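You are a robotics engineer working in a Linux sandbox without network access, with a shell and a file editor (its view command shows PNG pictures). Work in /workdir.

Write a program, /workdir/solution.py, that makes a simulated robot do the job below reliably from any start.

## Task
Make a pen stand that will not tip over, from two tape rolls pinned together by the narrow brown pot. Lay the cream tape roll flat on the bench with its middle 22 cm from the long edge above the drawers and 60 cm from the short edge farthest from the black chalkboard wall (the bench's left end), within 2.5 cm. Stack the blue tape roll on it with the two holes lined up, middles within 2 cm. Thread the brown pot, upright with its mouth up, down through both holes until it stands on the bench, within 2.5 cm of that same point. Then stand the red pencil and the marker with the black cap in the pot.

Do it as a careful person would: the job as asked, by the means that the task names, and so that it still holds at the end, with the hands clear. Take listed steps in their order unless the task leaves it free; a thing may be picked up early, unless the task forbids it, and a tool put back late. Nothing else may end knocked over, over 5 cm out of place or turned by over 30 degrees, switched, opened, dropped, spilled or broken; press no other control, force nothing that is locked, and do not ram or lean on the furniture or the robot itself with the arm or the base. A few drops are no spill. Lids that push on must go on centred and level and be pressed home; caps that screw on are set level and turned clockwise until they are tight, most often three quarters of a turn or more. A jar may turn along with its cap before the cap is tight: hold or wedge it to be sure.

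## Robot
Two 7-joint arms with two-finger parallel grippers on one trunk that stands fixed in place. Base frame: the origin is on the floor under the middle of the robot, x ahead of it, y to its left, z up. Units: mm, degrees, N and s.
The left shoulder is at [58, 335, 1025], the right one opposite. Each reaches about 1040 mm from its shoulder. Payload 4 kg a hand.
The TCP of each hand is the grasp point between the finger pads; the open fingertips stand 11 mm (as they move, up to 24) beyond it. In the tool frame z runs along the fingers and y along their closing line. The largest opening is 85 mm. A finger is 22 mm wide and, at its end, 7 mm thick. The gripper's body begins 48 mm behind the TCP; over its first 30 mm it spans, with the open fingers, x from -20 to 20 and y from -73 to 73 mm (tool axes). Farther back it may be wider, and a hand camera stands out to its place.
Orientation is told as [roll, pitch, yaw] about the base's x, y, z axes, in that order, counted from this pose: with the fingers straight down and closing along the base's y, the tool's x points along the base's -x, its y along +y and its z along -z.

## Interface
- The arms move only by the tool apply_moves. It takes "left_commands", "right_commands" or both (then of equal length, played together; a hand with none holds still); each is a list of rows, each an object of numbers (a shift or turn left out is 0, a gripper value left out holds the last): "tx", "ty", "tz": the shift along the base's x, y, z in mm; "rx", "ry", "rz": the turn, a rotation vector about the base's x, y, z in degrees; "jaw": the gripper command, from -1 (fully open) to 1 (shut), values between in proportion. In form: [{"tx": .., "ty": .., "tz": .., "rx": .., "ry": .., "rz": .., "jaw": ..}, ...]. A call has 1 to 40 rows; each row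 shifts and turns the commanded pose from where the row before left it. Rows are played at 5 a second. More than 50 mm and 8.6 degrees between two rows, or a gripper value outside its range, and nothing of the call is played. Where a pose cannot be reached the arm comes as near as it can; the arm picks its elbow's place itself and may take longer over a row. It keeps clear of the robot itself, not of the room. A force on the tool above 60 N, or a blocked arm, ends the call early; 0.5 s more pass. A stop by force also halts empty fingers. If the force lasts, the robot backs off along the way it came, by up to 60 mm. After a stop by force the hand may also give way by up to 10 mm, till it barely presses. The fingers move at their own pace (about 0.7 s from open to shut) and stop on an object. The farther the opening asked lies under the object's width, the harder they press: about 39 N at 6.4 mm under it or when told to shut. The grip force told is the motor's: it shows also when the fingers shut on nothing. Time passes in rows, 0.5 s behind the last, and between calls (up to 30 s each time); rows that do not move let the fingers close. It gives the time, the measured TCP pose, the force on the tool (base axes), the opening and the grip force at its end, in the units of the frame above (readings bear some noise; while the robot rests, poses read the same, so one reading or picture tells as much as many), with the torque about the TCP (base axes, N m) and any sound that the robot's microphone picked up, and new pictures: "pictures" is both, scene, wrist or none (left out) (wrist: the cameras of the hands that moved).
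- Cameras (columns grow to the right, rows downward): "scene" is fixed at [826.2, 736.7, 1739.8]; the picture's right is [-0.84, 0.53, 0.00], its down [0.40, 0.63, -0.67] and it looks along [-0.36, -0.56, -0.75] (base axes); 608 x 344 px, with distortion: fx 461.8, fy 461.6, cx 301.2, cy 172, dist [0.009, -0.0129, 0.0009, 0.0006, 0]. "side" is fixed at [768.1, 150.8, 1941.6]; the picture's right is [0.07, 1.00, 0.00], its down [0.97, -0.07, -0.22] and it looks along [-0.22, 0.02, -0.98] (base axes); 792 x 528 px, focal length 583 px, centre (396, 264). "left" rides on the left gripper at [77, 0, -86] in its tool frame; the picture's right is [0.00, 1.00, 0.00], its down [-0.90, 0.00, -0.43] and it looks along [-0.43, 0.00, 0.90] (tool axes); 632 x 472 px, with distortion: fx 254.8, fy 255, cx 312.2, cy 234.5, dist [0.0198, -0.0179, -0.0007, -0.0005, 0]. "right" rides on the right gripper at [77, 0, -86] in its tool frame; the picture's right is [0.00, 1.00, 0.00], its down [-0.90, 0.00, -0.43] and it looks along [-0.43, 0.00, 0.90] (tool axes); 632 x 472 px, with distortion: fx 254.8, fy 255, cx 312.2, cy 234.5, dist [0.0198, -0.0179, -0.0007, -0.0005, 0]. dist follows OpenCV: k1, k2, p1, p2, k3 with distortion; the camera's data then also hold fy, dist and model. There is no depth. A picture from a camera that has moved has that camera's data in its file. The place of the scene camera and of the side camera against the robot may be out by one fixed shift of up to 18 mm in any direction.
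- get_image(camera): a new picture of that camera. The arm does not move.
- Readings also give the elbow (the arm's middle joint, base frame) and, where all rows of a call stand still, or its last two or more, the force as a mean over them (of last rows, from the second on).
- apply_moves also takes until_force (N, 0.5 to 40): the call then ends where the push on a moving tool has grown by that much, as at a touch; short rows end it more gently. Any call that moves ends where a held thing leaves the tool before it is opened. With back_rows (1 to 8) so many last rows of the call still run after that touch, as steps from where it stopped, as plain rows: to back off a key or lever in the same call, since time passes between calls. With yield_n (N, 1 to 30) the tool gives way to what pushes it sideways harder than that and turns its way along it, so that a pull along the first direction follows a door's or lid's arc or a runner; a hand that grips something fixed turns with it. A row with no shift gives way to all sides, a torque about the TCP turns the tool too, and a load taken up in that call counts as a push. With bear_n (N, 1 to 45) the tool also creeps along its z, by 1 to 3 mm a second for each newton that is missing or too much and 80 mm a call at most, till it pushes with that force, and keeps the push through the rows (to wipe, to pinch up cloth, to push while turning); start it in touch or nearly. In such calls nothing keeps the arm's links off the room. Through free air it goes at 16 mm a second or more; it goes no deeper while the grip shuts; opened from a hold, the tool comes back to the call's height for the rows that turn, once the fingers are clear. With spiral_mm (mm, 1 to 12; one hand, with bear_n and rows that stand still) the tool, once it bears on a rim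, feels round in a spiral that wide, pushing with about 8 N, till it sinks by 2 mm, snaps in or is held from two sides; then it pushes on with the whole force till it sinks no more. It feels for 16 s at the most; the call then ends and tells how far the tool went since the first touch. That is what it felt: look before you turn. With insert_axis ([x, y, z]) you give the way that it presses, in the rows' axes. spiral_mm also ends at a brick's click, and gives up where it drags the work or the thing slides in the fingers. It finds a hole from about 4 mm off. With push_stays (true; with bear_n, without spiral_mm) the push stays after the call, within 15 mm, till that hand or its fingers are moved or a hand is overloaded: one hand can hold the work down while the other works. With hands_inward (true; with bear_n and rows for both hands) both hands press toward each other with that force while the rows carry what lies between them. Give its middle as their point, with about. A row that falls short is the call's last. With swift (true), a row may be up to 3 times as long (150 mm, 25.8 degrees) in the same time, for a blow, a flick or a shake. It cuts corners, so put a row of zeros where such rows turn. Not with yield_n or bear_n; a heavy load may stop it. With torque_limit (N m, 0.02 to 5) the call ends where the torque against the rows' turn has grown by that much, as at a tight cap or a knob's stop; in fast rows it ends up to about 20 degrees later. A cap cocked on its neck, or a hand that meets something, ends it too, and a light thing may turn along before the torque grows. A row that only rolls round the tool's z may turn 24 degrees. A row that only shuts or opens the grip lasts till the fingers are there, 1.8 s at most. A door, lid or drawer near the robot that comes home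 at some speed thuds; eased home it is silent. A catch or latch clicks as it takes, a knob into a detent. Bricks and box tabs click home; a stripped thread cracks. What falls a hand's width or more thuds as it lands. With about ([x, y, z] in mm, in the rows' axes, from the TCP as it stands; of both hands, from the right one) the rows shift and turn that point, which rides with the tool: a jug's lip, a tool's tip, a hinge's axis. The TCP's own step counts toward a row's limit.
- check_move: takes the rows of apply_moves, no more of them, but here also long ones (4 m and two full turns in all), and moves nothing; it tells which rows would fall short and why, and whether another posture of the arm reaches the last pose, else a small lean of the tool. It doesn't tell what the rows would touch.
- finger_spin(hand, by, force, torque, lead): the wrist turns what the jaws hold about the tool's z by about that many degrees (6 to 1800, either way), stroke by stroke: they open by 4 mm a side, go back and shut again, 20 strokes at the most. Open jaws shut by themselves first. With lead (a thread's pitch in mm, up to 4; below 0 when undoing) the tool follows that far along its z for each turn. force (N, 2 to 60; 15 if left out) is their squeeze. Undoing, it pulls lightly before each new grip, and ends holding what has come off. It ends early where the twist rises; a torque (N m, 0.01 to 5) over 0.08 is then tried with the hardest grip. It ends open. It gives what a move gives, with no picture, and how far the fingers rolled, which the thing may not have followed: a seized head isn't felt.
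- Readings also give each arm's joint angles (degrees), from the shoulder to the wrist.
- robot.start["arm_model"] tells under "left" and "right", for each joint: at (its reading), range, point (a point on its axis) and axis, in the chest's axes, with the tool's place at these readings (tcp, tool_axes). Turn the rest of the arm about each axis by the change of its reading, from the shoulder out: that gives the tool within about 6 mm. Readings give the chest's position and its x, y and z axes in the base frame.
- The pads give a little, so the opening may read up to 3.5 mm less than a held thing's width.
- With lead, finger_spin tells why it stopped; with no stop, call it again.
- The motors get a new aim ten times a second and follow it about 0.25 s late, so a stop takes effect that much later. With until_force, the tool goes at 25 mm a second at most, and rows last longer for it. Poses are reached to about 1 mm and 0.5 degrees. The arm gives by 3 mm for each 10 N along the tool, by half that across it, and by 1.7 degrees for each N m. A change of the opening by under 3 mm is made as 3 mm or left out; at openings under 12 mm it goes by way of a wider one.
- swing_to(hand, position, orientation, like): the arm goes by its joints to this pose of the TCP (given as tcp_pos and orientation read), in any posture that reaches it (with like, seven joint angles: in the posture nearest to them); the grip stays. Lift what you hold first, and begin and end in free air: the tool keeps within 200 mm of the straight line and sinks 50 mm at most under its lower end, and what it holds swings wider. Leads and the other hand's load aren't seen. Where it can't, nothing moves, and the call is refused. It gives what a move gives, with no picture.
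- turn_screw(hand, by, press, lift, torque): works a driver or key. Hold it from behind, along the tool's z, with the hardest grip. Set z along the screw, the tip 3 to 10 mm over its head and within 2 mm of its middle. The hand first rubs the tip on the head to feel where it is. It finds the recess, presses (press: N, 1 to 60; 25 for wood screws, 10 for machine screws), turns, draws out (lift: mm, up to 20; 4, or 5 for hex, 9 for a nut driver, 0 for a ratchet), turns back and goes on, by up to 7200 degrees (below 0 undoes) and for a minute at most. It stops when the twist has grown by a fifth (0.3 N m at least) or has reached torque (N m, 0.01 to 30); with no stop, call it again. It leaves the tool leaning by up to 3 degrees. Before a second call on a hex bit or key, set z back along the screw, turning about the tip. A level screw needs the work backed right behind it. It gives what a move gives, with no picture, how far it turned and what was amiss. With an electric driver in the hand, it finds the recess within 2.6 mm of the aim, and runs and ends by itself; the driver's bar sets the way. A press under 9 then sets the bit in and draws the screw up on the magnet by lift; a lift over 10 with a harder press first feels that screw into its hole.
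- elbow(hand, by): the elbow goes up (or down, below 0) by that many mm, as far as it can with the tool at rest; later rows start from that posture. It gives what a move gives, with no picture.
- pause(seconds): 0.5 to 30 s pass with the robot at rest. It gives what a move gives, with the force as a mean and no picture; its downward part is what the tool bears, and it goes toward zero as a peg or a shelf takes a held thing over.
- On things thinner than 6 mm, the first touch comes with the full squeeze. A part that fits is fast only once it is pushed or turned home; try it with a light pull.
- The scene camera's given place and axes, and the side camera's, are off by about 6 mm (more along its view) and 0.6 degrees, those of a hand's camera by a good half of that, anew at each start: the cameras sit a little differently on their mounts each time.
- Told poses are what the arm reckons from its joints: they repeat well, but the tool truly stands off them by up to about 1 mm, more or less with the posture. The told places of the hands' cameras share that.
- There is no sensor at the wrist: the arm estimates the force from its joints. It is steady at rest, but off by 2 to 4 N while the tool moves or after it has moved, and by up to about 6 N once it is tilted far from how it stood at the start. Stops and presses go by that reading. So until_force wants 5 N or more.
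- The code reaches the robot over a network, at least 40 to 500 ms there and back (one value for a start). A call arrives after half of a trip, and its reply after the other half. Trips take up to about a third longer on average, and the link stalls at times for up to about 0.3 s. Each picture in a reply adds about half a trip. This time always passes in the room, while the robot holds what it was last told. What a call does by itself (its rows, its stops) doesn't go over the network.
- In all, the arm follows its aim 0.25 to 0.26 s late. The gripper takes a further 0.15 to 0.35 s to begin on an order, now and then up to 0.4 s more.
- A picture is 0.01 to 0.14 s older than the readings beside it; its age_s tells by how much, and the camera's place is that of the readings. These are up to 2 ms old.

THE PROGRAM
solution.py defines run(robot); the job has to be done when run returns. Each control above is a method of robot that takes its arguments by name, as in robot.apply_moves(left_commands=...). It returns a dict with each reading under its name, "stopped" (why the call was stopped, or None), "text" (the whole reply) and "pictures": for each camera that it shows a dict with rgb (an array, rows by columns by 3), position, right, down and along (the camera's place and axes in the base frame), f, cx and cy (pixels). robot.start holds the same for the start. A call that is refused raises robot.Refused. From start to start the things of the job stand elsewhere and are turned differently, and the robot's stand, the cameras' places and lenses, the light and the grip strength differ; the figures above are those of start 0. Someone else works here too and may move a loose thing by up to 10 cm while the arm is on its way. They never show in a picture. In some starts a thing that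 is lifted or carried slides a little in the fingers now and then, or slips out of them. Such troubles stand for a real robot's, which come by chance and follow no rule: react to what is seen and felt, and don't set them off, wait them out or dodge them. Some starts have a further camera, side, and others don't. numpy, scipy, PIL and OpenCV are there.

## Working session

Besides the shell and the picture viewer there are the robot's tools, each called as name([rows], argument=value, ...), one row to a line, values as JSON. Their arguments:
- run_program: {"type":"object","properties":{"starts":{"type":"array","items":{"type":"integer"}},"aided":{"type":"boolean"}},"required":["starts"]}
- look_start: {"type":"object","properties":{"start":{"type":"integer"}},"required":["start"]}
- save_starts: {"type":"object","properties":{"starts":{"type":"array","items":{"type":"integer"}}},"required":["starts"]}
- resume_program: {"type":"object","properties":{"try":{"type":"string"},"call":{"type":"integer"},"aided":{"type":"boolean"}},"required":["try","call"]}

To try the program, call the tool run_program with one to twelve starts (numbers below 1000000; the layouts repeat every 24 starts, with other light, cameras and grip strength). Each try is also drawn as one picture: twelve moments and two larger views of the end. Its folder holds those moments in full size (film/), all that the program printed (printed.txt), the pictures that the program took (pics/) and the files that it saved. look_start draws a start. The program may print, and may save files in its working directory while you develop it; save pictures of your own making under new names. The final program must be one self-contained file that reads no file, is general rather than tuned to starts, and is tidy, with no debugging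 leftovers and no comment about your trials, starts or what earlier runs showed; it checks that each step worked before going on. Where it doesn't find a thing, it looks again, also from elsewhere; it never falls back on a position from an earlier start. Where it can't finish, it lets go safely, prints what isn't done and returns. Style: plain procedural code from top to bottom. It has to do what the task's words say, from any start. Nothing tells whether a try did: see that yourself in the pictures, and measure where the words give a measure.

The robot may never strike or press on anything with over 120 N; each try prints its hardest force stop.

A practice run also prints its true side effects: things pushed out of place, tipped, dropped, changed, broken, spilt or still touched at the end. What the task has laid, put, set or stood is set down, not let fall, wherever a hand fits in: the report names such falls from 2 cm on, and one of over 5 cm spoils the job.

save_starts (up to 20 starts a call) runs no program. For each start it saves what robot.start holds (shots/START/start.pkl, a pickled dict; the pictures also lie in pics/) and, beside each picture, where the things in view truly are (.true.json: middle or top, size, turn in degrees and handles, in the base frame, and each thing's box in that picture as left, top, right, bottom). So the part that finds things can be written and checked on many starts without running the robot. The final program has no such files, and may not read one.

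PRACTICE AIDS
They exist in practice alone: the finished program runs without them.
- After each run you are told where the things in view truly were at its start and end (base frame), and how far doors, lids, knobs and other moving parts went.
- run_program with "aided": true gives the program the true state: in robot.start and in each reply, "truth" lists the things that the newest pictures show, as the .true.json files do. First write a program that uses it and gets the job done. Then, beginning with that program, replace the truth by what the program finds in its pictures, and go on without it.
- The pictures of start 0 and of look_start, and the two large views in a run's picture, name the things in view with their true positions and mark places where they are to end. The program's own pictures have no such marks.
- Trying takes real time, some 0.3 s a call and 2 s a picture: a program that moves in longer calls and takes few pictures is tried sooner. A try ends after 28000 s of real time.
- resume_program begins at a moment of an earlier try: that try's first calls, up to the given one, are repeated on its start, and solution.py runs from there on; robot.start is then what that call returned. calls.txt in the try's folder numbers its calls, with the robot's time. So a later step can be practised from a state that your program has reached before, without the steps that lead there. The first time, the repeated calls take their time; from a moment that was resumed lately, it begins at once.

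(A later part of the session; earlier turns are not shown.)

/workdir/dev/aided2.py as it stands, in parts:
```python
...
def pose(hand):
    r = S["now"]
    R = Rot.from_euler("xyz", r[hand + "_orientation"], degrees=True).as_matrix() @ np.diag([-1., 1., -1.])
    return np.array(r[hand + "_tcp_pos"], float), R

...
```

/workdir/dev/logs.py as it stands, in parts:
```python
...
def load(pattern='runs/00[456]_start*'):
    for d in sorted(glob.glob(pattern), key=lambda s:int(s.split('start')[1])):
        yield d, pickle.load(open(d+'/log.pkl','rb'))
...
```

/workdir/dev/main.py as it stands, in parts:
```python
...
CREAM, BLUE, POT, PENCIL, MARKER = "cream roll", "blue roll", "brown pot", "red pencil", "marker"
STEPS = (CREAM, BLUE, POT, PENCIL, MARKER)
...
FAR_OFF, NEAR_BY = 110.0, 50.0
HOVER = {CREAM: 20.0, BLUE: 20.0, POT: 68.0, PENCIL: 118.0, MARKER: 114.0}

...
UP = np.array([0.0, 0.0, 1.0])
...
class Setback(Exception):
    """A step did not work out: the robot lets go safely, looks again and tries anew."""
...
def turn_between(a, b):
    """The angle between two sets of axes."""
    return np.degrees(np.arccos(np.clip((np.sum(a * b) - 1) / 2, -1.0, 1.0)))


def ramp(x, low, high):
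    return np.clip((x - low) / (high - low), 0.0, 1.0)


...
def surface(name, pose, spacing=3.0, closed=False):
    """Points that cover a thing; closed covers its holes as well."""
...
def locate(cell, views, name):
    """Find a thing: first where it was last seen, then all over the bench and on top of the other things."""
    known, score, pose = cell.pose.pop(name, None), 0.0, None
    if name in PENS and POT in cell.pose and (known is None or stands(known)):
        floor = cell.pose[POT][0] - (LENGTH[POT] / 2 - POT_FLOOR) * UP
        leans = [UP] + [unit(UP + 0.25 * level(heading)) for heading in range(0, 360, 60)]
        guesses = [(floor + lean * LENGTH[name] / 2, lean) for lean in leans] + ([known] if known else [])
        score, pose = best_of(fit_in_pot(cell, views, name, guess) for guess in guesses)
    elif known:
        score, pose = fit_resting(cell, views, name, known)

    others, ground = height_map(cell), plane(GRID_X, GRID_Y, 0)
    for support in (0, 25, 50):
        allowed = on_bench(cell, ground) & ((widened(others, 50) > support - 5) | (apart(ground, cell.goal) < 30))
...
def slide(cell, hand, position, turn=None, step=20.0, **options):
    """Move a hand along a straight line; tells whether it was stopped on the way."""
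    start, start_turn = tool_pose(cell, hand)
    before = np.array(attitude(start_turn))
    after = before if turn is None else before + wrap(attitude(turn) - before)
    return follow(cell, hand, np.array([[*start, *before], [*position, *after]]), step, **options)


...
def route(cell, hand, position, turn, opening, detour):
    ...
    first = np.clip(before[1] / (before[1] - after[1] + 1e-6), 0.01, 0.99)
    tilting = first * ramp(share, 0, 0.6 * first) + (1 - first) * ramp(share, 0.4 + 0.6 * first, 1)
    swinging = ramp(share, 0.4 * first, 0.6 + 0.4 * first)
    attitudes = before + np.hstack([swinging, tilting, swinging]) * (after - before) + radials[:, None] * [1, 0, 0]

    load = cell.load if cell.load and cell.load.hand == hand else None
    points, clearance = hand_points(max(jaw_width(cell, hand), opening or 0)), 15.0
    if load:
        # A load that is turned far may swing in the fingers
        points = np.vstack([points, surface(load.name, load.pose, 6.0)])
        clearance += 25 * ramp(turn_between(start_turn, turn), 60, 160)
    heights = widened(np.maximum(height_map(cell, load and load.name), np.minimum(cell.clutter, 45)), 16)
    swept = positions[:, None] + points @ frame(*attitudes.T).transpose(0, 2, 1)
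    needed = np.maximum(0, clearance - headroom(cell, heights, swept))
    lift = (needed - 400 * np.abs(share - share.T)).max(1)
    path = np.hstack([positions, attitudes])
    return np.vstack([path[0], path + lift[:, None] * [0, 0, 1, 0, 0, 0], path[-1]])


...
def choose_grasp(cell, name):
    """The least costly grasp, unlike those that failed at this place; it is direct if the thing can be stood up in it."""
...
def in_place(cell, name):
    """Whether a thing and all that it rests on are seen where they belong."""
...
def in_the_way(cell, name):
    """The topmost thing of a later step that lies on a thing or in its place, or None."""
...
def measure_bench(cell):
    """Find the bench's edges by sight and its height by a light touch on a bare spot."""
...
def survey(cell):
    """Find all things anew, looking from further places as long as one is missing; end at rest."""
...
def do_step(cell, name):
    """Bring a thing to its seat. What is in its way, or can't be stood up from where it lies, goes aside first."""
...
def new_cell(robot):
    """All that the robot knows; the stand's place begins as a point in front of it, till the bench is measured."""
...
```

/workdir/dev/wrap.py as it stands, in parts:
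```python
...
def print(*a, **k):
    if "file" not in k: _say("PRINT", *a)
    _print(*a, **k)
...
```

```bash
cd /workdir && sed -n 800,1200p dev/main.py; cat dev/wrap.py
```

```text
    centre, axis = cell.pose[name]
    upright = stands(cell.pose[name])
    maps, best = obstacles(cell, name), None
    failed = [(hand, turn) for place, hand, turn in cell.tried if np.linalg.norm(place - centre) < 25]
    spins = range(-140, 141, 20) if upright else (0, 14, -14, 27, -27) if name == POT else (0,)
    for hand, sign, (cost, angle, offset, opening) in product(HANDS, (1,) if upright else (1, -1), grips(name)):
        direct = angle <= 90 and (sign == 1 or name == PENCIL)
        inward = level(radial(cell, hand, centre)) if upright else -UP
        across = unit(np.cross(sign * axis, inward))
        basis = np.column_stack([np.cross(across, sign * axis), across, sign * axis])
        points = hand_points(opening)
        for spin in spins:
            spun = basis @ Rotation.from_euler("z", spin, degrees=True).as_matrix()
            position, turn = centre + spun @ offset, spun @ frame(0.0, float(angle))
            back = unit(UP - turn[:, 2])
            total = (cost + (0 if direct else 200) - 0.08 * SIDE[hand] * (position[1] - cell.goal[1])
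                     + sum(10 + 40 * ramp(turn_between(turn, t), 60, 0) for h, t in failed if h == hand)
                     + max(strain(cell, hand, position + d * back, turn) for d in (0, FAR_OFF)))
            if total < (best.cost if best else np.inf):
                total += max(crowding(cell, maps, position + d * back + points @ turn.T) for d in (0, 25))
            if total < (best.cost if best else np.inf):
                held = (centre - position) @ turn, (sign if name == PENCIL else 1) * axis @ turn
                best = SimpleNamespace(name=name, hand=hand, position=position, turn=turn, back=back,
                                       opening=opening, pose=held, direct=direct, cost=total)
    if not best:
        raise Setback(f"no hand can get at the {name}")
    return best


def choose_release(cell, centre, axis):
    """The least costly tool pose that puts the load at a centre, along an axis or, without one, lying any way."""
    load = cell.load
    turn = tool_pose(cell, load.hand)[1]
    held = turn @ load.pose[1]
    flat = level(attitude(turn)[0] if abs(held[2]) > 0.7 else bearing(held))
    turn = turn_onto(held, flat if axis is None else UP) @ turn
    maps, points, options = obstacles(cell, load.name), hand_points(load.opening), []
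    for spin in range(-180, 180, 15):
        spun = Rotation.from_euler("z", spin, degrees=True).as_matrix() @ turn
        spun = spun if axis is None else turn_onto(UP, axis) @ spun
        position = centre - spun @ load.pose[0]
        pressing = min(crowding(cell, maps, position + 3 * UP + points @ spun.T), 300)
        options.append((strain(cell, load.hand, position, spun) + pressing + (15 if spin else 0), position, spun))
    cost, position, spun = min(options, key=lambda option: option[0])
    if cost >= 300 and not (load.name in PENS and axis is not None and cost < np.inf and spun[2, 2] < 0.15):
        raise Setback(f"the hand has no room to put the {load.name} down")
    return position, spun


# ---------------------------------------------------------------- the job

def in_place(cell, name):
    """Whether a thing and all that it rests on are seen where they belong."""
    below = STEPS[:min(STEPS.index(name), 3)]
    if name not in cell.pose or below and not in_place(cell, below[-1]):
        return False
    centre, axis = cell.pose[name]
    height = centre[2] - cell.goal[2]
    if name in PENS:
        if not stands(cell.pose[name]):
            return False
        inside = centre + axis * (0.65 * LENGTH[POT] - height) / axis[2]
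        foot = height - axis[2] * LENGTH[name] / 2
        return apart(inside, cell.pose[POT][0]) < RADIUS[POT] - 2 and foot < POT_FLOOR + 18
    rest = LENGTH[name] / 2 + (LENGTH[CREAM] if name == BLUE else 0)
    if angle_between(axis, UP) > 10 or abs(height - rest) > 10:
        return False
    if name == POT:
        return apart(centre, cell.goal) < 19 and all(apart(centre, cell.pose[roll][0]) < 18 for roll in ROLLS)
    cream, blue = cell.pose[CREAM][0], cell.pose.get(BLUE, (cell.goal,))[0]
    pinned = POT in cell.pose and stands(cell.pose[POT]) and apart(blue, cell.pose[POT][0]) < 18
    if blue[2] > cream[2] + 8 and apart(blue, cream) < 2 * RADIUS[CREAM]:
        return apart(blue, cream) < (16 if pinned else 10) and apart(cream, cell.goal) < 18
    return name == CREAM and apart(cream, cell.goal) < 10


def seat(cell, name):
    """The pose in which a thing belongs, given those that are already there."""
    if name not in PENS:
        under = [cell.pose[roll][0] for roll in STEPS[:STEPS.index(name)]] or [cell.goal]
        height = LENGTH[name] / 2 + (LENGTH[CREAM] if name == BLUE else 0)
        return np.array([*np.mean(under, 0)[:2], cell.goal[2] + height]), UP
    floor = np.array([*cell.pose[POT][0][:2], cell.goal[2] + POT_FLOOR])
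    other = PENS[1 - PENS.index(name)]
    if in_place(cell, other):
        spots = plane(np.arange(-14, 15), np.arange(-14, 15), 0).reshape(-1, 3)
        room = np.minimum(off_footprint(other, cell.pose[other], floor + spots), POT_FLOOR_RADIUS + 2 - apart(spots, 0))
        foot, axis = floor + spots[np.argmax(room)], UP
    else:
        # The first pen leans away from the robot, which leaves the near half of the pot to the second
        foot, axis = floor + 6 * level(0), unit(UP + 0.09 * level(0))
    return foot + axis * LENGTH[name] / 2, axis


def in_the_way(cell, name):
    """The topmost thing of a later step that lies on a thing or in its place, or None."""
    for other in reversed(STEPS[STEPS.index(name) + 1:]):
        if other in cell.pose and not in_place(cell, other):
            points = surface(other, cell.pose[other], 4.0)
            place = seat(cell, name)
            on_top = (off_footprint(name, cell.pose[name], points) < -3) & (points[:, 2] > cell.pose[name][0][2] + 3)
            in_seat = (off_footprint(name, place, points) < 6) & (points[:, 2] > place[0][2] - LENGTH[name] / 2 + 3)
            if on_top.any() or in_seat.any():
                return other
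    return None


def measure_bench(cell):
    """Find the bench's edges by sight and its height by a light touch on a bare spot."""
    views = [view for lookout in LOOKOUTS[:2 + cell.setbacks] for view in look_from(cell, lookout)]
    cell.pose = {}
    cell.goal[2] = bench_height(cell, views)
    measure_edges(cell, views)
    locate_all(cell, views, STEPS)
    map_clutter(cell, views)

    hand, opening = "right", 30.0
    position = free_spot(cell, hand, 110) + fingertip(opening) * UP
    travel(cell, hand, position + 40 * UP, frame(radial(cell, hand, position), 0.0), opening)
    error = feel_for_support(cell, hand, position, 18)
    rise(cell, hand, 60)
    if error is None or error > 18:
        raise Setback("the bench is not felt where it is seen")
    cell.goal[2] += error
    cell.pose = {name: (centre + error * UP, axis) for name, (centre, axis) in cell.pose.items()}
    views = align_cameras(cell, views)
    measure_edges(cell, views)
    cell.pose = {}
    locate_all(cell, views, STEPS)


def survey(cell):
    """Find all things anew, looking from further places as long as one is missing; end at rest."""
    views, missing = [], STEPS
    for lookout in LOOKOUTS:
        if missing:
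            views += look_from(cell, lookout)
            locate_all(cell, views, missing)
            missing = [name for name in STEPS if name not in cell.pose]
    map_clutter(cell, views)
    for hand in HANDS:
        go_to_lookout(cell, hand, LOOKOUTS[0])


def keep_aim(cell, grasp, tolerance, lengthwise=0.0):
    """Look at the thing to be gripped and correct the grasp; the thing must not have moved.

    From close by the hand hides a pen's ends, so of a shift along the pen only the share lengthwise is believed.
    """
    old_centre, old_axis = cell.pose[grasp.name]
    score, (centre, axis) = fit_resting(cell, look(cell, grasp.hand), grasp.name, (old_centre, old_axis))
    if grasp.name in PENS:
        centre = centre - (1 - lengthwise) * ((centre - old_centre) @ axis) * axis
    twist = turn_onto(old_axis, axis)
    position = centre + twist @ (grasp.position - old_centre)
    if score < 0.8 * SEEN[grasp.name] or np.linalg.norm(position - grasp.position) > tolerance:
        raise Setback(f"the {grasp.name} has moved")
    cell.pose[grasp.name] = centre, axis
    grasp.position, grasp.turn = position, twist @ grasp.turn


def pick_up(cell, grasp):
    """Close in on a thing in stages, looking at each, and grip it."""
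    hand, name = grasp.hand, grasp.name
    travel(cell, hand, grasp.position + FAR_OFF * grasp.back, grasp.turn, grasp.opening)
    keep_aim(cell, grasp, 14, 0.5)
    blocked = slide(cell, hand, grasp.position + NEAR_BY * grasp.back, grasp.turn)
    keep_aim(cell, grasp, 7)
    blocked = blocked or slide(cell, hand, grasp.position + 35 * grasp.back, grasp.turn)
    if name in PENS and cell.pose[name][0][2] < cell.goal[2] + RADIUS[name] + 2:
        # A pen on the bench is so low that the fingertips feel for the bench and back off a hair
        height = None if blocked else feel_for_support(cell, hand, grasp.position, 9)
        if height is None or height > 4:
            raise Setback(f"the fingers did not get down beside the {name}")
        rise(cell, hand, 2.0)
    elif blocked or slide(cell, hand, grasp.position, step=10.0, until_force=10):
        raise Setback(f"the fingers met something near the {name}")
    keep_aim(cell, grasp, 7)
    cell.load = grasp
    set_jaws(cell, hand, 0.0)


def watch_stand(cell, hand):
    """Bring the free hand to where its camera sees the stand and the other hand's load from the side."""
    heading = radial(cell, hand, cell.goal) - 40 * SIDE[hand]
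    travel(cell, hand, cell.goal - 180 * level(heading) + 195 * UP, frame(heading, 62.0))


def measure_load(cell, views):
    """See how the load lies in the fingers, where it can slide and swing on the pads."""
    load = cell.load
    position, turn = tool_pose(cell, load.hand)
    pose = position + turn @ load.pose[0], turn @ load.pose[1]
    score, seen = fit(cell, views, load.name, pose, (7, 2, 5, 2, 8, 2), turn, position)
    centre, axis = cell.pose[load.name] = seen if score > SEEN[load.name] else pose
    load.pose = (centre - position) @ turn, axis @ turn


def measure_stand(cell, views):
    """See afresh the part of the stand that the load is to go on or into; a faint sight of it counts for less."""
    part = {BLUE: CREAM, POT: BLUE, PENCIL: POT, MARKER: POT}.get(cell.load.name)
    if part:
        score, pose = fit_resting(cell, views, part, cell.pose[part])
        if score < 0.6 * SEEN[part] and part != CREAM:
            raise Setback(f"the {part} is not where it was")
        shift = (pose[0] - cell.pose[part][0]) * ramp(score / SEEN[part], 1.1, 2.0)
        for name in [part] + [pen for pen in PENS if in_place(cell, pen)]:
            cell.pose[name] = cell.pose[name][0] + shift, cell.pose[name][1]


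def set_down(cell, at_stand):
    """Carry the load to its seat or to a free spot, and lower it till it bears at the right height."""
    load = cell.load
    hand, name = load.hand, load.name
    upright = name in ROLLS or name == POT and load.direct
    spot = free_spot(cell, hand, max(RADIUS[name], LENGTH[name] / 2) + 50, name)
    aside = (spot + LENGTH[name] / 2 * UP, UP) if upright else (spot + FOOT_RADIUS[name] * UP, None)
    hover = (HOVER[name] if at_stand else 25.0) * UP
    for attempt in range(5):
        position, turn = choose_release(cell, *(seat(cell, name) if at_stand else aside))
        travel(cell, hand, position + hover, turn)
        if at_stand and attempt == 0:
            watch_stand(cell, OTHER[hand])
        views = look(cell, *HANDS)
        measure_load(cell, views)
        if at_stand:
            measure_stand(cell, views)
        centre, axis = seat(cell, name) if at_stand else aside
        position, turn = choose_release(cell, centre, axis)
        if miss(cell, hand, position + hover, turn) > 18:
            continue
        slide(cell, hand, position + hover, turn)
        height = feel_for_support(cell, hand, position, 26 if name == PENCIL else 16)
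        if height is not None and height < (14 if name in PENS else 9):
            cell.pose[name] = centre, turn @ load.pose[1] if axis is None else axis
            cell.load = None
            return
        slide(cell, hand, position + hover, step=15.0)
    raise Setback(f"the {name} does not come to rest where it should")


def let_go(cell, grasp):
    """Put down what is still held, on a free spot or else right below; open the fingers and lift them clear."""
    try:
        if cell.load:
            set_down(cell, at_stand=False)
    finally:
        if cell.load:
            cell.load = None
            cell.pose.pop(grasp.name, None)
            position = tool_pose(cell, grasp.hand)[0]
            feel_for_support(cell, grasp.hand, np.array([*position[:2], cell.goal[2] + 15]), 0)
        set_jaws(cell, grasp.hand, max(grasp.opening - 6, 30.0) if grasp.name in ROLLS else grasp.opening)
        rise(cell, grasp.hand, 70)


def do_step(cell, name):
    """Bring a thing to its seat. What is in its way, or can't be stood up from where it lies, goes aside first."""
    obstacle = in_the_way(cell, name)
    grasp = choose_grasp(cell, obstacle or name)
    cell.tried.append((cell.pose[grasp.name][0], grasp.hand, grasp.turn))
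    try:
        pick_up(cell, grasp)
        if grasp.direct and not obstacle:
            set_down(cell, at_stand=True)
    finally:
        let_go(cell, grasp)


def new_cell(robot):
    """All that the robot knows; the stand's place begins as a point in front of it, till the bench is measured."""
    chest = np.array(robot.start["chest position"], float)
    return SimpleNamespace(
        robot=robot, now=robot.start, random=np.random.default_rng(0), pose={}, load=None, tried=[],
        setbacks=0, mount={}, skew={hand: np.zeros(3) for hand in HANDS},
        shoulder={hand: chest + [SHOULDER_AHEAD, SIDE[hand] * SHOULDER_ASIDE, 0] for hand in HANDS},
        goal=chest + [660, 0, -180], edges=(), clutter=np.zeros((len(GRID_X), len(GRID_Y))))


def run(robot):
    cell = new_cell(robot)
    measured, undone = False, STEPS
    for rounds_left in reversed(range(MAX_ROUNDS)):
        try:
            if not measured:
                measure_bench(cell)
                measured = True
            survey(cell)
            undone = [name for name in STEPS if not in_place(cell, name)]
            if not undone or not rounds_left or cell.setbacks >= MAX_SETBACKS:
                break
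            # A pen that is lost does not hold up the other one
            found = [name for name in undone if name in cell.pose and (name == undone[0] or undone[0] in PENS)]
            if not found:
                raise Setback(f"the {undone[0]} is not to be seen")
            do_step(cell, found[0])
        except (Setback, robot.Refused) as reason:
            print(f"Setback: {reason}")
            cell.setbacks += 1
    print("Not in place: " + ", ".join(undone) if undone else "The pen stand is built and both pens stand in it.")


# ---- development wrapper (not part of the final program)
import pickle as _pickle, traceback as _traceback
_LOG = []
class _Spy:
    def __init__(self, robot):
        self._r = robot; self.start = robot.start; self.Refused = robot.Refused
        self._now = robot.start
        _LOG.append(("start", robot.start))
    def __getattr__(self, name):
        def call(**kw):
            r = getattr(self._r, name)(**kw)
            if "left_tcp_pos" in r: self._now = r
            else: r["readings"] = {k: v for k, v in self._now.items() if k not in ("pictures", "truth")}
            stack = [f.name for f in _traceback.extract_stack()[:-1]]
            stack = stack[stack.index("_run") + 1:] if "_run" in stack else stack[-4:]
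            r["args"] = kw; r["call"] = name
            _LOG.append(("/".join(stack), r))
            return r
        return call
_DBG = open("dbg.txt", "w")
def _say(*a):
    print(len(_LOG) - 1, *a, file=_DBG, flush=True)
def _f(v, n=1):
    return "[" + " ".join(f"{x:.{n}f}" for x in v) + "]"
def _truth_near(name, centre):
    kind = {CREAM: "masking tape", BLUE: "masking tape", POT: "brush pot", PENCIL: "pencil", MARKER: "marker"}[name]
    out = []
    for _, r in _LOG[::-1][:2]:
        tr = r.get("truth") or []
        tr = tr["things"] if isinstance(tr, dict) else tr
        out += [t for t in tr if t["name"] == kind and "centre" in t]
    if not out: return ""
    t = min(out, key=lambda t: np.linalg.norm(t["centre"] - centre))
    return "err " + _f(centre - t["centre"]) + f" truetilt {t.get('tilt')}"
def _hook(fname, after):
    f = globals()[fname]
    def g(*a, **k):
        r = f(*a, **k); after(r, *a, **k); return r
    g.__name__ = fname; globals()[fname] = g
def _a_fit(r, cell, views, name, *a, **k):
    who = [f.name for f in _traceback.extract_stack()]
    for w in ("keep_aim", "measure_load", "measure_stand"):
        if w in who: _say("   ", w, name, f"{r[0]:.2f}", _f(r[1][0]), _f(r[1][1], 2), "moved", _f(r[1][0] - a[0][0]), f"{angle_between(r[1][1], a[0][1]):.1f}", _truth_near(name, r[1][0]))
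_hook("fit", _a_fit)
_hook("locate", lambda r, cell, views, name: _say("locate", name, f"{r:.2f}", *((_f(cell.pose[name][0]), _f(cell.pose[name][1], 2), _truth_near(name, cell.pose[name][0])) if name in cell.pose else ("MISSING",))))
_hook("measure_edges", lambda r, cell, views: _say("goal", _f(cell.goal), [round(float(bearing(n)), 1) for n, _ in cell.edges], {k: _f(v) for k, v in cell.mount.items()}))
_hook("choose_grasp", lambda r, cell, name: _say("GRASP", name, r.hand, _f(r.position), _f(attitude(r.turn), 0), "direct", r.direct, f"cost {r.cost:.0f}"))
_hook("feel_for_support", lambda r, cell, hand, *a: _say("    touch", r if r is None else f"{r:.1f}", _f(attitude(tool_pose(cell, hand)[1]), 0), _f(cell.now[hand + "_joint angles"], 0)))
_print = print
def print(*a, **k):
    if "file" not in k: _say("PRINT", *a)
    _print(*a, **k)
_inner = run
def _run(robot): _inner(robot)
def run(robot):
    try: _run(_Spy(robot))
    finally: _pickle.dump(_LOG, open("log.pkl", "wb"))
```

```bash
cd /workdir && cp dev/main.py dev/main_020.py && python - <<'EOF'
p='dev/main.py'
s=open(p).read()
def rep(a,b):
    global s
    assert s.count(a)==1,(a,s.count(a))
    s=s.replace(a,b)
rep('HOVER = {CREAM: 20.0, BLUE: 20.0, POT: 68.0, PENCIL: 118.0, MARKER: 114.0}','HOVER = {CREAM: 25.0, BLUE: 28.0, POT: 76.0, PENCIL: 126.0, MARKER: 124.0}')
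rep('''        # A load that is turned far may swing in the fingers
        points = np.vstack([points, surface(load.name, load.pose, 6.0)])
        clearance += 25 * ramp(turn_between(start_turn, turn), 60, 160)
''','''        # A load may sag in the fingers, and swing if it is turned far
        points = np.vstack([points, surface(load.name, load.pose, 6.0)])
        clearance = 24 + 16 * ramp(turn_between(start_turn, turn), 60, 160)
''')
rep('''    if name not in cell.pose or below and not in_place(cell, below[-1]):
        return False
''','''    if name not in cell.pose or name in cell.redo or below and not in_place(cell, below[-1]):
        return False
''')
rep('''        slide(cell, hand, position + hover, step=15.0)
    raise Setback(f"the {name} does not come to rest where it should")
''','''        slide(cell, hand, position + hover, step=15.0)
    if at_stand and name == POT:
        # The cream roll may have shifted unseen under the blue one
        cell.redo.add(CREAM)
    raise Setback(f"the {name} does not come to rest where it should")
''')
rep('''    obstacle = in_the_way(cell, name)
    grasp = choose_grasp(cell, obstacle or name)
''','''    obstacle = in_the_way(cell, name)
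    cell.redo.discard(obstacle or name)
    grasp = choose_grasp(cell, obstacle or name)
''')
rep('''load=None, tried=[],
        setbacks=0,''','''load=None, tried=[],
        redo=set(), setbacks=0,''')
open(p,'w').write(s)
EOF
cat dev/t13.py; cat dev/resume.py; cat dev/tipper.py; ls runs; for d in runs/0*; do grep -l "not between" $d/*/printed.txt 2>/dev/null; done
```

```text
import pickle,glob,sys
for d in sorted(glob.glob(sys.argv[1])):
    L=pickle.load(open(d+'/log.pkl','rb')); o=d[5:]+' '
    for k,(t,r) in enumerate(L):
        if t.endswith('pick_up/set_jaws/play'):
            h=[a for a in r['args']][0].split('_')[0]; n=L[k+1][1]
            o+=f"| {h[0]} w{r[h+'_gripper_width']:.1f} f{r[h+'_finger_force']:.0f}"+(' SLIP' if n.get('stopped') else f"->{n[h+'_gripper_width']:.1f} ")
    print(o)


# ---- development: resumed tries know the bench's height
def measure_bench(cell):
    cell.goal[2] = 850.3
    views = [view for lookout in LOOKOUTS[:2] for view in look_from(cell, lookout)]
    measure_edges(cell, views)
    locate_all(cell, views, STEPS)
    views = align_cameras(cell, views)
    measure_edges(cell, views)
    cell.pose = {}
    locate_all(cell, views, STEPS)


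# ---- development: tip the pot over in several ways and let the loop recover
SCENES = [((790, -120), 180), ((760, -130), 90), ((740, -130), 0), ((680, -200), -90), ((790, -60), -135)]
def _recover(cell, steps, rounds=8):
    for _ in range(rounds):
        try:
            survey(cell)
            undone = [name for name in steps if not in_place(cell, name)]
            if not undone:
                print("RECOVERED")
                return True
            if undone[0] not in cell.pose:
                raise Setback(f"the {undone[0]} is not to be seen")
            do_step(cell, undone[0])
        except (Setback, cell.robot.Refused) as reason:
            print(f"Setback: {reason}")
    print("GAVE UP")
    return False

def run(robot):
    cell = new_cell(robot)
    measure_bench(cell)
    if not _recover(cell, STEPS[:3]): return
    for (x, y), heading in SCENES:
        print("SCENE", x, y, heading)
        x += cell.goal[0] - 660; y += cell.goal[1] + 50
        grasp = choose_grasp(cell, POT)
        try:
            pick_up(cell, grasp)
            rise(cell, grasp.hand, 70)
            axis = unit(level(heading) + UP)
            position, turn = choose_release(cell, np.array([x, y, cell.goal[2] + 66]), axis)
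            travel(cell, grasp.hand, position + 30 * UP, turn)
            slide(cell, grasp.hand, position, turn)
        except Setback as reason:
            print("harness:", reason)
            let_go(cell, grasp)
        cell.load = None
        set_jaws(cell, grasp.hand, 85)
        rise(cell, grasp.hand, 90)
        cell.pose.pop(POT, None)
        cell.tried = []
        if not _recover(cell, STEPS[:3]): return
003_start0
004_start0
005_start1
005_start2
005_start3
005_start4
005_start5
005_start6
006_start10
006_start11
006_start12
006_start13
006_start14
006_start15
006_start16
006_start7
006_start8
006_start9
007_start17
008_start17
008_start18
009_start17
009_start18
010_start24
010_start25
010_start26
010_start27
010_start28
010_start29
010_start30
010_start31
010_start32
010_start33
010_start34
010_start35
011_start36
011_start37
011_start38
011_start39
011_start40
011_start41
011_start42
011_start43
011_start44
011_start45
011_start46
011_start47
012_start12
012_start16
012_start17
012_start7
013_start16
013_start17
013_start19
014_start20
014_start21
014_start22
014_start23
014_start24
014_start25
015_start12
016_start12
017_start12
018_start12
019_start25
020_start100
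020_start101
020_start102
020_start103
020_start104
020_start105
020_start106
020_start107
020_start96
020_start97
020_start98
020_start99
```

```bash
cd /workdir && python dev/t13.py 'runs/01[0-4]*'; python dev/t13.py 'runs/020*'; ls runs/020_start98; cat runs/020_start98/printed.txt; cat runs/020_start98/dbg.txt | cut -c1-170 | sed -n 1,200p | grep -n -A14 -B8 "PRINT Setback" | head -90
```

```text
010_start24 
010_start25 
010_start26 
010_start27 
010_start28 
010_start29 
010_start30 
010_start31 
010_start32 
010_start33 
010_start34 
010_start35 
011_start36 
011_start37 
011_start38 
011_start39 
011_start40 
011_start41 
011_start42 
011_start43 
011_start44 
011_start45 
011_start46 
011_start47 
012_start12 | l w19.2 f29->19.2 | r w19.7 f29->19.7 | r w59.1 f29->59.1 | l w7.6 f28->7.6 | r w15.7 f29->15.7 
012_start16 | l w17.2 f35->17.2 | r w18.0 f35->17.6 | r w58.8 f35->58.8 | l w7.2 f35->7.2 | r w15.6 f35->15.6 | r w15.6 f34->15.6 
012_start17 | l w19.6 f44->19.6 | r w19.6 f44->19.6 | r w57.2 f43->57.2 | l w6.8 f43 SLIP| l w7.5 f44->7.5 | l w7.5 f44->7.5 | r w15.6 f44->15.6 
012_start7 | l w19.5 f24->20.1 | r w18.8 f24->17.5 | r w59.1 f23->59.1 | l w7.6 f24->7.6 | r w15.5 f24->15.5 | r w15.5 f24->15.5 
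013_start16 | l w19.2 f35->19.2 | r w17.6 f34->17.6 | r w58.8 f34->58.8 | l w7.2 f35->7.2 | r w15.6 f35->15.6 
013_start17 | l w19.6 f44->19.6 | l w18.5 f44->17.9 | r w18.9 f44->18.9 | r w57.2 f44->57.2 | l w6.8 f43->6.8 | r w15.6 f44->15.6 
013_start19 | l w19.2 f20->19.2 | r w20.5 f20->20.5 | r w57.2 f20->57.2 | r w7.3 f20->7.3 | l w15.7 f20->15.7 
014_start20 | l w19.8 f36->20.1 | r w18.6 f36->18.2 | r w57.4 f36->57.4 | l w7.6 f36->7.6 | r w15.6 f36->15.6 
014_start21 | l w19.2 f21->19.2 | r w19.5 f22->19.5 | r w59.2 f22->59.2 | l w7.5 f22->7.5 | r w15.5 f22->15.5 
014_start22 | l w19.2 f43->19.2 | r w19.2 f43->19.2 | r w58.0 f43->58.0 | l w7.1 f43->7.1 | l w15.6 f43->15.6 
014_start23 | l w18.1 f26->18.1 | r w19.2 f27->19.2 | r w59.2 f27->59.2 | l w7.8 f27->7.8 | r w15.5 f27->15.5 
014_start24 | l w20.1 f27->16.3 | r w18.6 f27->18.2 | r w59.3 f26->59.3 | l w6.8 f26 SLIP| l w7.2 f26->7.2 | l w15.6 f26 SLIP
014_start25 | l w19.5 f42->19.5 | r w19.5 f41->19.5 | r w58.3 f42->58.3 | l w7.1 f42->7.1 | r w15.5 f42->15.5 
020_start100 | l w20.1 f39->20.1 | r w19.5 f39->20.1 | r w59.1 f38->58.7 | r w18.5 f38->17.5 | l w18.2 f39->18.2 | r w18.8 f39->18.8 | r w57.1 f38->57.1 | l w7.3 f39->7.3 | r w15.5 f39->15.5 
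020_start101 | l w19.6 f28->19.6 | r w19.9 f29->19.9 | r w58.8 f28->58.8 | l w7.3 f29->7.3 | r w15.7 f29->15.7 
020_start102 | l w19.2 f38->19.2 | r w17.2 f38->17.2 | r w59.2 f38->59.2 | l w7.2 f38->7.2 | r w15.6 f38->15.6 
020_start103 | l w19.6 f25->19.2 | r w18.9 f25->18.0 | l w58.0 f25->58.0 | l w7.7 f26->7.7 | r w15.6 f26->15.6 
020_start104 | l w19.6 f22->19.6 | r w18.4 f22->17.7 | r w59.2 f23->59.2 | l w7.1 f23->7.1 | r w15.6 f23->15.6 
020_start105 | l w19.6 f42->19.6 | r w19.6 f42->19.6 | l w58.8 f41->58.8 | l w7.6 f42->7.6 | r w15.5 f41->15.5 
020_start106 | l w17.5 f34->17.5 | r w18.8 f34->18.8 | r w58.1 f34->58.1 | l w7.6 f34->7.6 | r w15.5 f34->15.5 
020_start107 | l w20.5 f37->20.5 | r w20.5 f37->20.0 | l w58.9 f36->58.9 | l w7.3 f37->7.3 | l w15.7 f37->15.7 
020_start96 | l w20.0 f37->20.0 | r w18.5 f36->18.5 | r w59.2 f36->59.2 | l w7.5 f37->7.5 | l w15.5 f37->15.5 
020_start97 | l w19.5 f42->19.5 | r w19.2 f42->19.2 | r w58.4 f42->58.4 | l w7.2 f41->7.2 | r w15.7 f42->15.7 
020_start98 | l w17.6 f33->17.6 | r w17.9 f34->17.9 | l w58.4 f34->58.4 | l w7.2 f34 SLIP| l w7.7 f34->7.2 | r w15.7 f34->15.7 
020_start99 | l w17.6 f39->17.6 | r w17.2 f39->17.2 | l w58.4 f39->58.4 | l w7.6 f38->7.6 | r w15.6 f39->15.6 
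calls.txt
dbg.txt
film
film.png
log.pkl
pics
printed.txt
solution.py
Setback: the brown pot has moved
Setback: the red pencil is not between the fingers
The pen stand is built and both pens stand in it.
36-53     touch 1.6 [19 11 -0] [26 54 -11 48 12 68 -16]
37-59 locate blue roll 0.90 [661.4 50.4 887.7] [0.00 0.00 1.00] 
38-59 locate brown pot 0.68 [797.1 66.2 900.2] [0.00 0.00 1.00] 
39-59 locate red pencil 0.78 [581.1 326.5 854.2] [0.99 0.13 0.00] 
40-59 locate marker 0.68 [532.1 -32.6 858.7] [0.01 1.00 0.00] 
41-59 GRASP brown pot left [794.3 67.2 935.2] [-20 30 0] direct True cost 5
42-61     keep_aim brown pot 0.70 [796.0 66.9 900.2] [0.00 0.00 1.00] moved [-1.1 0.7 0.0] 0.0 
43-63     keep_aim brown pot 0.01 [798.2 68.2 900.2] [0.00 0.00 1.00] moved [2.2 1.3 0.0] 0.0 
44:65 PRINT Setback: the brown pot has moved
45-68 locate blue roll 0.90 [661.4 50.3 887.7] [0.00 0.00 1.00] 
46-68 locate brown pot 0.68 [789.1 157.0 900.2] [0.00 0.00 1.00] 
47-68 locate red pencil 0.78 [580.8 326.5 854.2] [0.99 0.13 0.00] 
48-68 locate marker 0.66 [532.1 -31.4 858.7] [0.00 1.00 0.00] 
49-68 GRASP brown pot left [786.2 157.7 935.2] [-14 30 0] direct True cost -2
50-70     keep_aim brown pot 0.74 [788.6 156.3 900.2] [0.00 0.00 1.00] moved [-0.5 -0.7 0.0] 0.0 
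51-72     keep_aim brown pot 0.73 [789.2 155.6 900.2] [0.00 0.00 1.00] moved [0.6 -0.7 0.0] 0.0 
52-75     keep_aim brown pot 0.67 [791.5 158.4 900.2] [0.00 0.00 1.00] moved [2.2 2.7 0.0] 0.0 
53-80     measure_load brown pot 0.63 [661.1 50.4 965.7] [-0.02 -0.00 1.00] moved [0.0 0.2 -1.0] 1.2 
54-80     measure_stand blue roll 0.87 [662.2 51.4 887.7] [0.00 0.00 1.00] moved [0.8 1.1 0.0] 0.0 
55-83     touch -0.3 [-14 29 -1] [31 35 6 85 5 31 -17]
56-89 locate blue roll 0.87 [661.3 50.5 887.7] [0.00 0.00 1.00] 
57-89 locate brown pot 0.51 [659.8 50.6 900.2] [0.00 0.00 1.00] 
58-89 locate red pencil 0.79 [581.4 326.8 854.2] [0.99 0.13 0.00] 
59-89 locate marker 0.68 [532.1 -32.8 858.7] [0.00 1.00 0.00] 
60-89 GRASP red pencil left [641.9 334.6 874.8] [7 -0 0] direct True cost 28
61-91     keep_aim red pencil 0.65 [578.6 326.9 854.2] [0.99 0.15 0.00] moved [-2.8 0.1 0.0] 1.1 
62-93     keep_aim red pencil 0.80 [577.2 326.6 854.2] [0.99 0.14 0.00] moved [-2.8 -0.5 0.0] 0.4 
63-96     touch -1.4 [8 0 -0] [6 45 13 72 -10 64 -0]
64-98     keep_aim red pencil 0.81 [581.6 326.1 854.2] [0.99 0.15 0.00] moved [1.6 -0.9 0.0] 0.7 
65:102 PRINT Setback: the red pencil is not between the fingers
66-105 locate blue roll 0.87 [661.5 50.9 887.7] [0.00 0.00 1.00] 
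67-105 locate brown pot 0.52 [659.7 50.8 900.2] [0.00 0.00 1.00] 
68-105 locate red pencil 0.76 [594.9 264.1 854.2] [1.00 -0.00 0.00] 
69-105 locate marker 0.66 [532.1 -32.2 858.7] [0.01 1.00 0.00] 
70-105 GRASP red pencil left [655.9 264.0 874.8] [-0 -0 0] direct True cost -16
71-107     keep_aim red pencil 0.73 [592.6 264.0 854.2] [1.00 0.02 0.00] moved [-2.3 -0.1 0.0] 1.1 
72-109     keep_aim red pencil 0.84 [590.7 264.2 854.2] [1.00 0.00 0.00] moved [-3.1 0.2 0.0] 0.8 
73-112     touch -1.1 [0 -0 0] [11 48 10 66 -8 67 -1]
74-114     keep_aim red pencil 0.81 [593.3 264.0 854.2] [1.00 0.00 0.00] moved [-0.5 -0.3 0.0] 0.0 
75-119     measure_load red pencil 0.80 [674.6 52.8 1056.4] [0.08 -0.02 1.00] moved [-0.0 1.5 -1.1] 1.2 
76-119     measure_stand brown pot 0.49 [659.7 52.8 900.2] [0.00 0.00 1.00] moved [-0.0 2.0 0.0] 0.0 
77-122     touch 2.1 [1 85 -1] [90 83 87 117 6 -25 -89]
78-129 locate blue roll 0.85 [661.1 50.7 887.7] [0.00 0.00 1.00] 
79-129 locate brown pot 0.48 [660.0 50.1 900.2] [0.00 0.00 1.00] 
```

```bash
cd /workdir && python - <<'EOF'
import pickle,glob
for d in ['runs/012_start17','runs/014_start24','runs/020_start98']:
    L=pickle.load(open(d+'/log.pkl','rb'))
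    for k,(t,r) in enumerate(L):
        if t.endswith('pick_up/set_jaws/play') and L[k+1][1].get('stopped'):
            h=[a for a in r['args']][0].split('_')[0]; n=L[k+1][1]
            print(d,k,h,r[h+'_tcp_pos'],r[h+'_orientation'],'->',n[h+'_tcp_pos'],n[h+'_orientation'],n[h+'_gripper_width'],'t',r['time'],n['time'],len(n['args'][h+'_commands']),n['stopped'])
            print('   ',n['text'][:400].replace('\n',' | '))
EOF
cat runs/014_start24/printed.txt
```

```text
runs/012_start17 90 left [502.9, 238.4, 875.6] [-0.2, -0.1, -87.8] -> [538.7, 185.3, 932.4] [0.6, 0.1, -133.3] 0.0 t 161.1 163.1 29 stopped in row 8 (left hand): the held thing left the tool; the commanded pose is now the measured one
    time: 163.1 | left_tcp_pos: [538.7, 185.3, 932.4] | left_orientation: [0.6, 0.1, -133.3] | left_force: [-0.2, -0.2, 1.4] | left_ft_torque: [0.07, -0.07, -0.02] | left_gripper_width: 0.0 | left_finger_force: 35.0 | left_joint angles: [17.4, 31.0, 1.3, 86.1, -1.0, 62.3, -62.5] | left_elbow: [269.1, 270.1, 1384.9] | right_tcp_pos: [487.6, -334.5, 1188.9] | right_orientation: [0.4, 35.2, -179.9] | right_force: [1.5, 1.3, -
runs/014_start24 121 left [552.6, 331.6, 875.6] [0.0, 0.2, -93.7] -> [629.1, 212.4, 983.3] [0.8, 6.0, -166.6] 0.0 t 228.5 232.0 28 stopped in row 14 (left hand): the held thing left the tool; the commanded pose is now the measured one
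    time: 232.0 | left_tcp_pos: [629.1, 212.4, 983.3] | left_orientation: [0.8, 6.0, -166.6] | left_force: [-0.7, -0.6, 0.7] | left_ft_torque: [0.2, -0.25, -0.16] | left_gripper_width: 0.0 | left_finger_force: 21.4 | left_joint angles: [19.3, 35.6, 12.7, 68.8, -6.1, 70.4, -20.9] | left_elbow: [294.1, 253.8, 1366.0] | right_tcp_pos: [487.8, -334.7, 1189.2] | right_orientation: [-0.1, 34.9, -179.8] | right_force: [0.6, -2.0,
runs/014_start24 224 left [583.9, 22.0, 874.3] [-0.2, -0.2, -90.4] -> [624.1, 37.9, 946.0] [-0.1, 0.1, -149.8] 0.0 t 398.9 401.5 29 stopped in row 10 (left hand): the held thing left the tool; the commanded pose is now the measured one
    time: 401.5 | left_tcp_pos: [624.1, 37.9, 946.0] | left_orientation: [-0.1, 0.1, -149.8] | left_force: [-0.5, 0.0, -0.9] | left_ft_torque: [0.09, -0.04, -0.06] | left_gripper_width: 0.0 | left_finger_force: 17.7 | left_joint angles: [25.2, 50.5, -5.9, 46.5, 4.7, 83.1, -59.8] | left_elbow: [356.0, 197.1, 1293.0] | right_tcp_pos: [487.8, -335.0, 1190.3] | right_orientation: [-0.2, 35.1, 179.7] | right_force: [0.3, -0.6, 
runs/020_start98 99 left [640.5, 335.9, 876.0] [0.2, 0.2, -171.9] -> [647.6, 228.3, 969.4] [1.0, 2.1, 174.2] 0.0 t 166.0 168.0 20 stopped in row 7 (left hand): the held thing left the tool; the commanded pose is now the measured one
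    time: 168.0 | left_tcp_pos: [647.6, 228.3, 969.4] | left_orientation: [1.0, 2.1, 174.2] | left_force: [-0.4, 0.8, -0.9] | left_ft_torque: [0.04, -0.21, 0.09] | left_gripper_width: 0.0 | left_finger_force: 27.5 | left_joint angles: [13.7, 41.1, 9.5, 60.8, -7.5, 76.5, 0.8] | left_elbow: [330.9, 270.0, 1341.2] | right_tcp_pos: [488.2, -335.3, 1190.0] | right_orientation: [-0.2, 35.3, 179.8] | right_force: [-2.3, -1.5, -1.
Setback: the red pencil has moved
Setback: the red pencil has moved
Setback: the red pencil has moved
Setback: the red pencil is not between the fingers
Setback: the red pencil has moved
Setback: the red pencil has moved
Setback: the red pencil has moved
Setback: the red pencil has moved
Setback: the red pencil has moved
Setback: the red pencil has moved
Setback: the red pencil has moved
Setback: the marker is not between the fingers
Not in place: marker
```

```bash
cd /workdir && python - <<'EOF'
p='dev/main.py'
s=open(p).read()
def rep(a,b):
    global s
    assert s.count(a)==1,(a,s.count(a))
    s=s.replace(a,b)
rep('''            cell.pose.pop(name, None)
            raise Setback(f"the {name} is not between the fingers")
''','''            cell.pose.pop(name, None)
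            cell.redo.add(name)
            raise Setback(f"the {name} is not between the fingers")
''')
open(p,'w').write(s)
EOF
cat > dev/redo.py <<'EOF'


# ---- development: have things that are in place set down anew
def _recover(cell, steps, rounds=14):
    for _ in range(rounds):
        try:
            survey(cell)
            undone = [name for name in steps if not in_place(cell, name)]
            if not undone:
                print("RECOVERED")
                return True
            if undone[0] not in cell.pose:
                raise Setback(f"the {undone[0]} is not to be seen")
            do_step(cell, undone[0])
        except (Setback, cell.robot.Refused) as reason:
            print(f"Setback: {reason}")
    print("GAVE UP")
    return False

def run(robot):
    cell = new_cell(robot)
    measure_bench(cell)
    for name in (MARKER, PENCIL, CREAM):
        print("REDO", name)
        cell.redo.add(name)
        cell.tried = []
        if not _recover(cell, STEPS): return
EOF
cat dev/main.py dev/resume.py dev/redo.py dev/wrap.py > solution.py; tail -5 runs/020_start101/calls.txt
```

```text
125 248.0 s apply_moves
126 251.5 s apply_moves
127 254.5 s swing_to
128 254.8 s get_image
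129 255.1 s get_image
```

resume_program(try="020_start101", call=127)

```text
start 101: the program ran to its end; ended at 696 s after 214 calls; force stops 0; side effects: none; picture: runs/021_start101/film.png
truly, at the start (base frame, mm): masking tape middle [689.0, 71.0, 862.0], turned -150.0 degrees; packing bench top [912.0, -320.0, 850.0], turned -90.0 degrees; masking tape middle [790.0, -225.0, 862.0], turned -21.0 degrees; brush pot middle [924.0, -79.0, 900.0], turned 172.0 degrees; pencil middle [597.0, 368.0, 854.0], turned 37.0 degrees; brush pot top [924.0, -79.0, 854.0], turned 172.0 degrees; marker middle [582.0, -86.0, 858.0], turned -90.0 degrees; marker cap middle [582.0, -32.0, 858.0], turned -90.0 degrees; middle bench drawer middle [699.0, -320.0, 730.0], slid to 0.0 (shut 0.0, open 360.0)
truly, at the end (base frame, mm): masking tape middle [713.0, 2.0, 862.0], turned -149.0 degrees; packing bench top [912.0, -320.0, 850.0], turned -90.0 degrees; masking tape middle [735.0, 233.0, 862.0], turned 10.0 degrees; brush pot middle [617.0, -229.0, 900.0], turned 168.0 degrees; pencil middle [633.0, 414.0, 854.0], turned -85.0 degrees; brush pot top [617.0, -229.0, 854.0], turned 168.0 degrees; marker middle [620.0, 239.0, 858.0], turned 27.0 degrees; marker cap middle [644.0, 191.0, 858.0], turned 27.0 degrees; left bench drawer middle [699.0, 227.0, 730.0], slid to 0.0 (shut 0.0, open 360.0); painting rag middle [902.0, 438.0, 851.0], its own corners [[768.0, 575.0, 851.0], [764.0, 314.0, 852.0], [1027.0, 307.0, 851.0], [1031.0, 568.0, 852.0]], 100% lying open; sponge middle [990.0, 100.0, 866.0]; desk fan speed dial middle [1123.0, 346.0, 897.0], turned to 0.0 degrees (shut 0.0, open 120.0); desk fan middle [1163.0, 404.0, 1049.0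], turned -35.0 degrees
truly, parts that move: middle bench drawer slides from 0 (shut) to 360 (open) mm: 0 at the start, 0 to 0 on the way, 0 at the end; left bench drawer slides from 0 (shut) to 360 (open) mm: 0 at the start, 0 to 0 on the way, 0 at the end; desk fan speed dial turns from 0 (shut) to 120 (open) degrees: 0 at the start, 0 to 0 on the way, 0 at the end
REDO marker
RECOVERED
REDO red pencil
RECOVERED
REDO cream roll
Setback: the hand has no room to put the marker down
Setback: the red pencil has moved
Setback: the red pencil has moved
Setback: the red pencil has moved
Setback: the red pencil has moved
Setback: the red pencil has moved
Setback: the hand has no room to put the red pencil down
Setback: the red pencil is not between the fingers
Setback: the right hand did not get where it should
Setback: the red pencil has moved
Setback: the right hand did not get where it should
Setback: the red pencil is not between the fingers
GAVE UP
```

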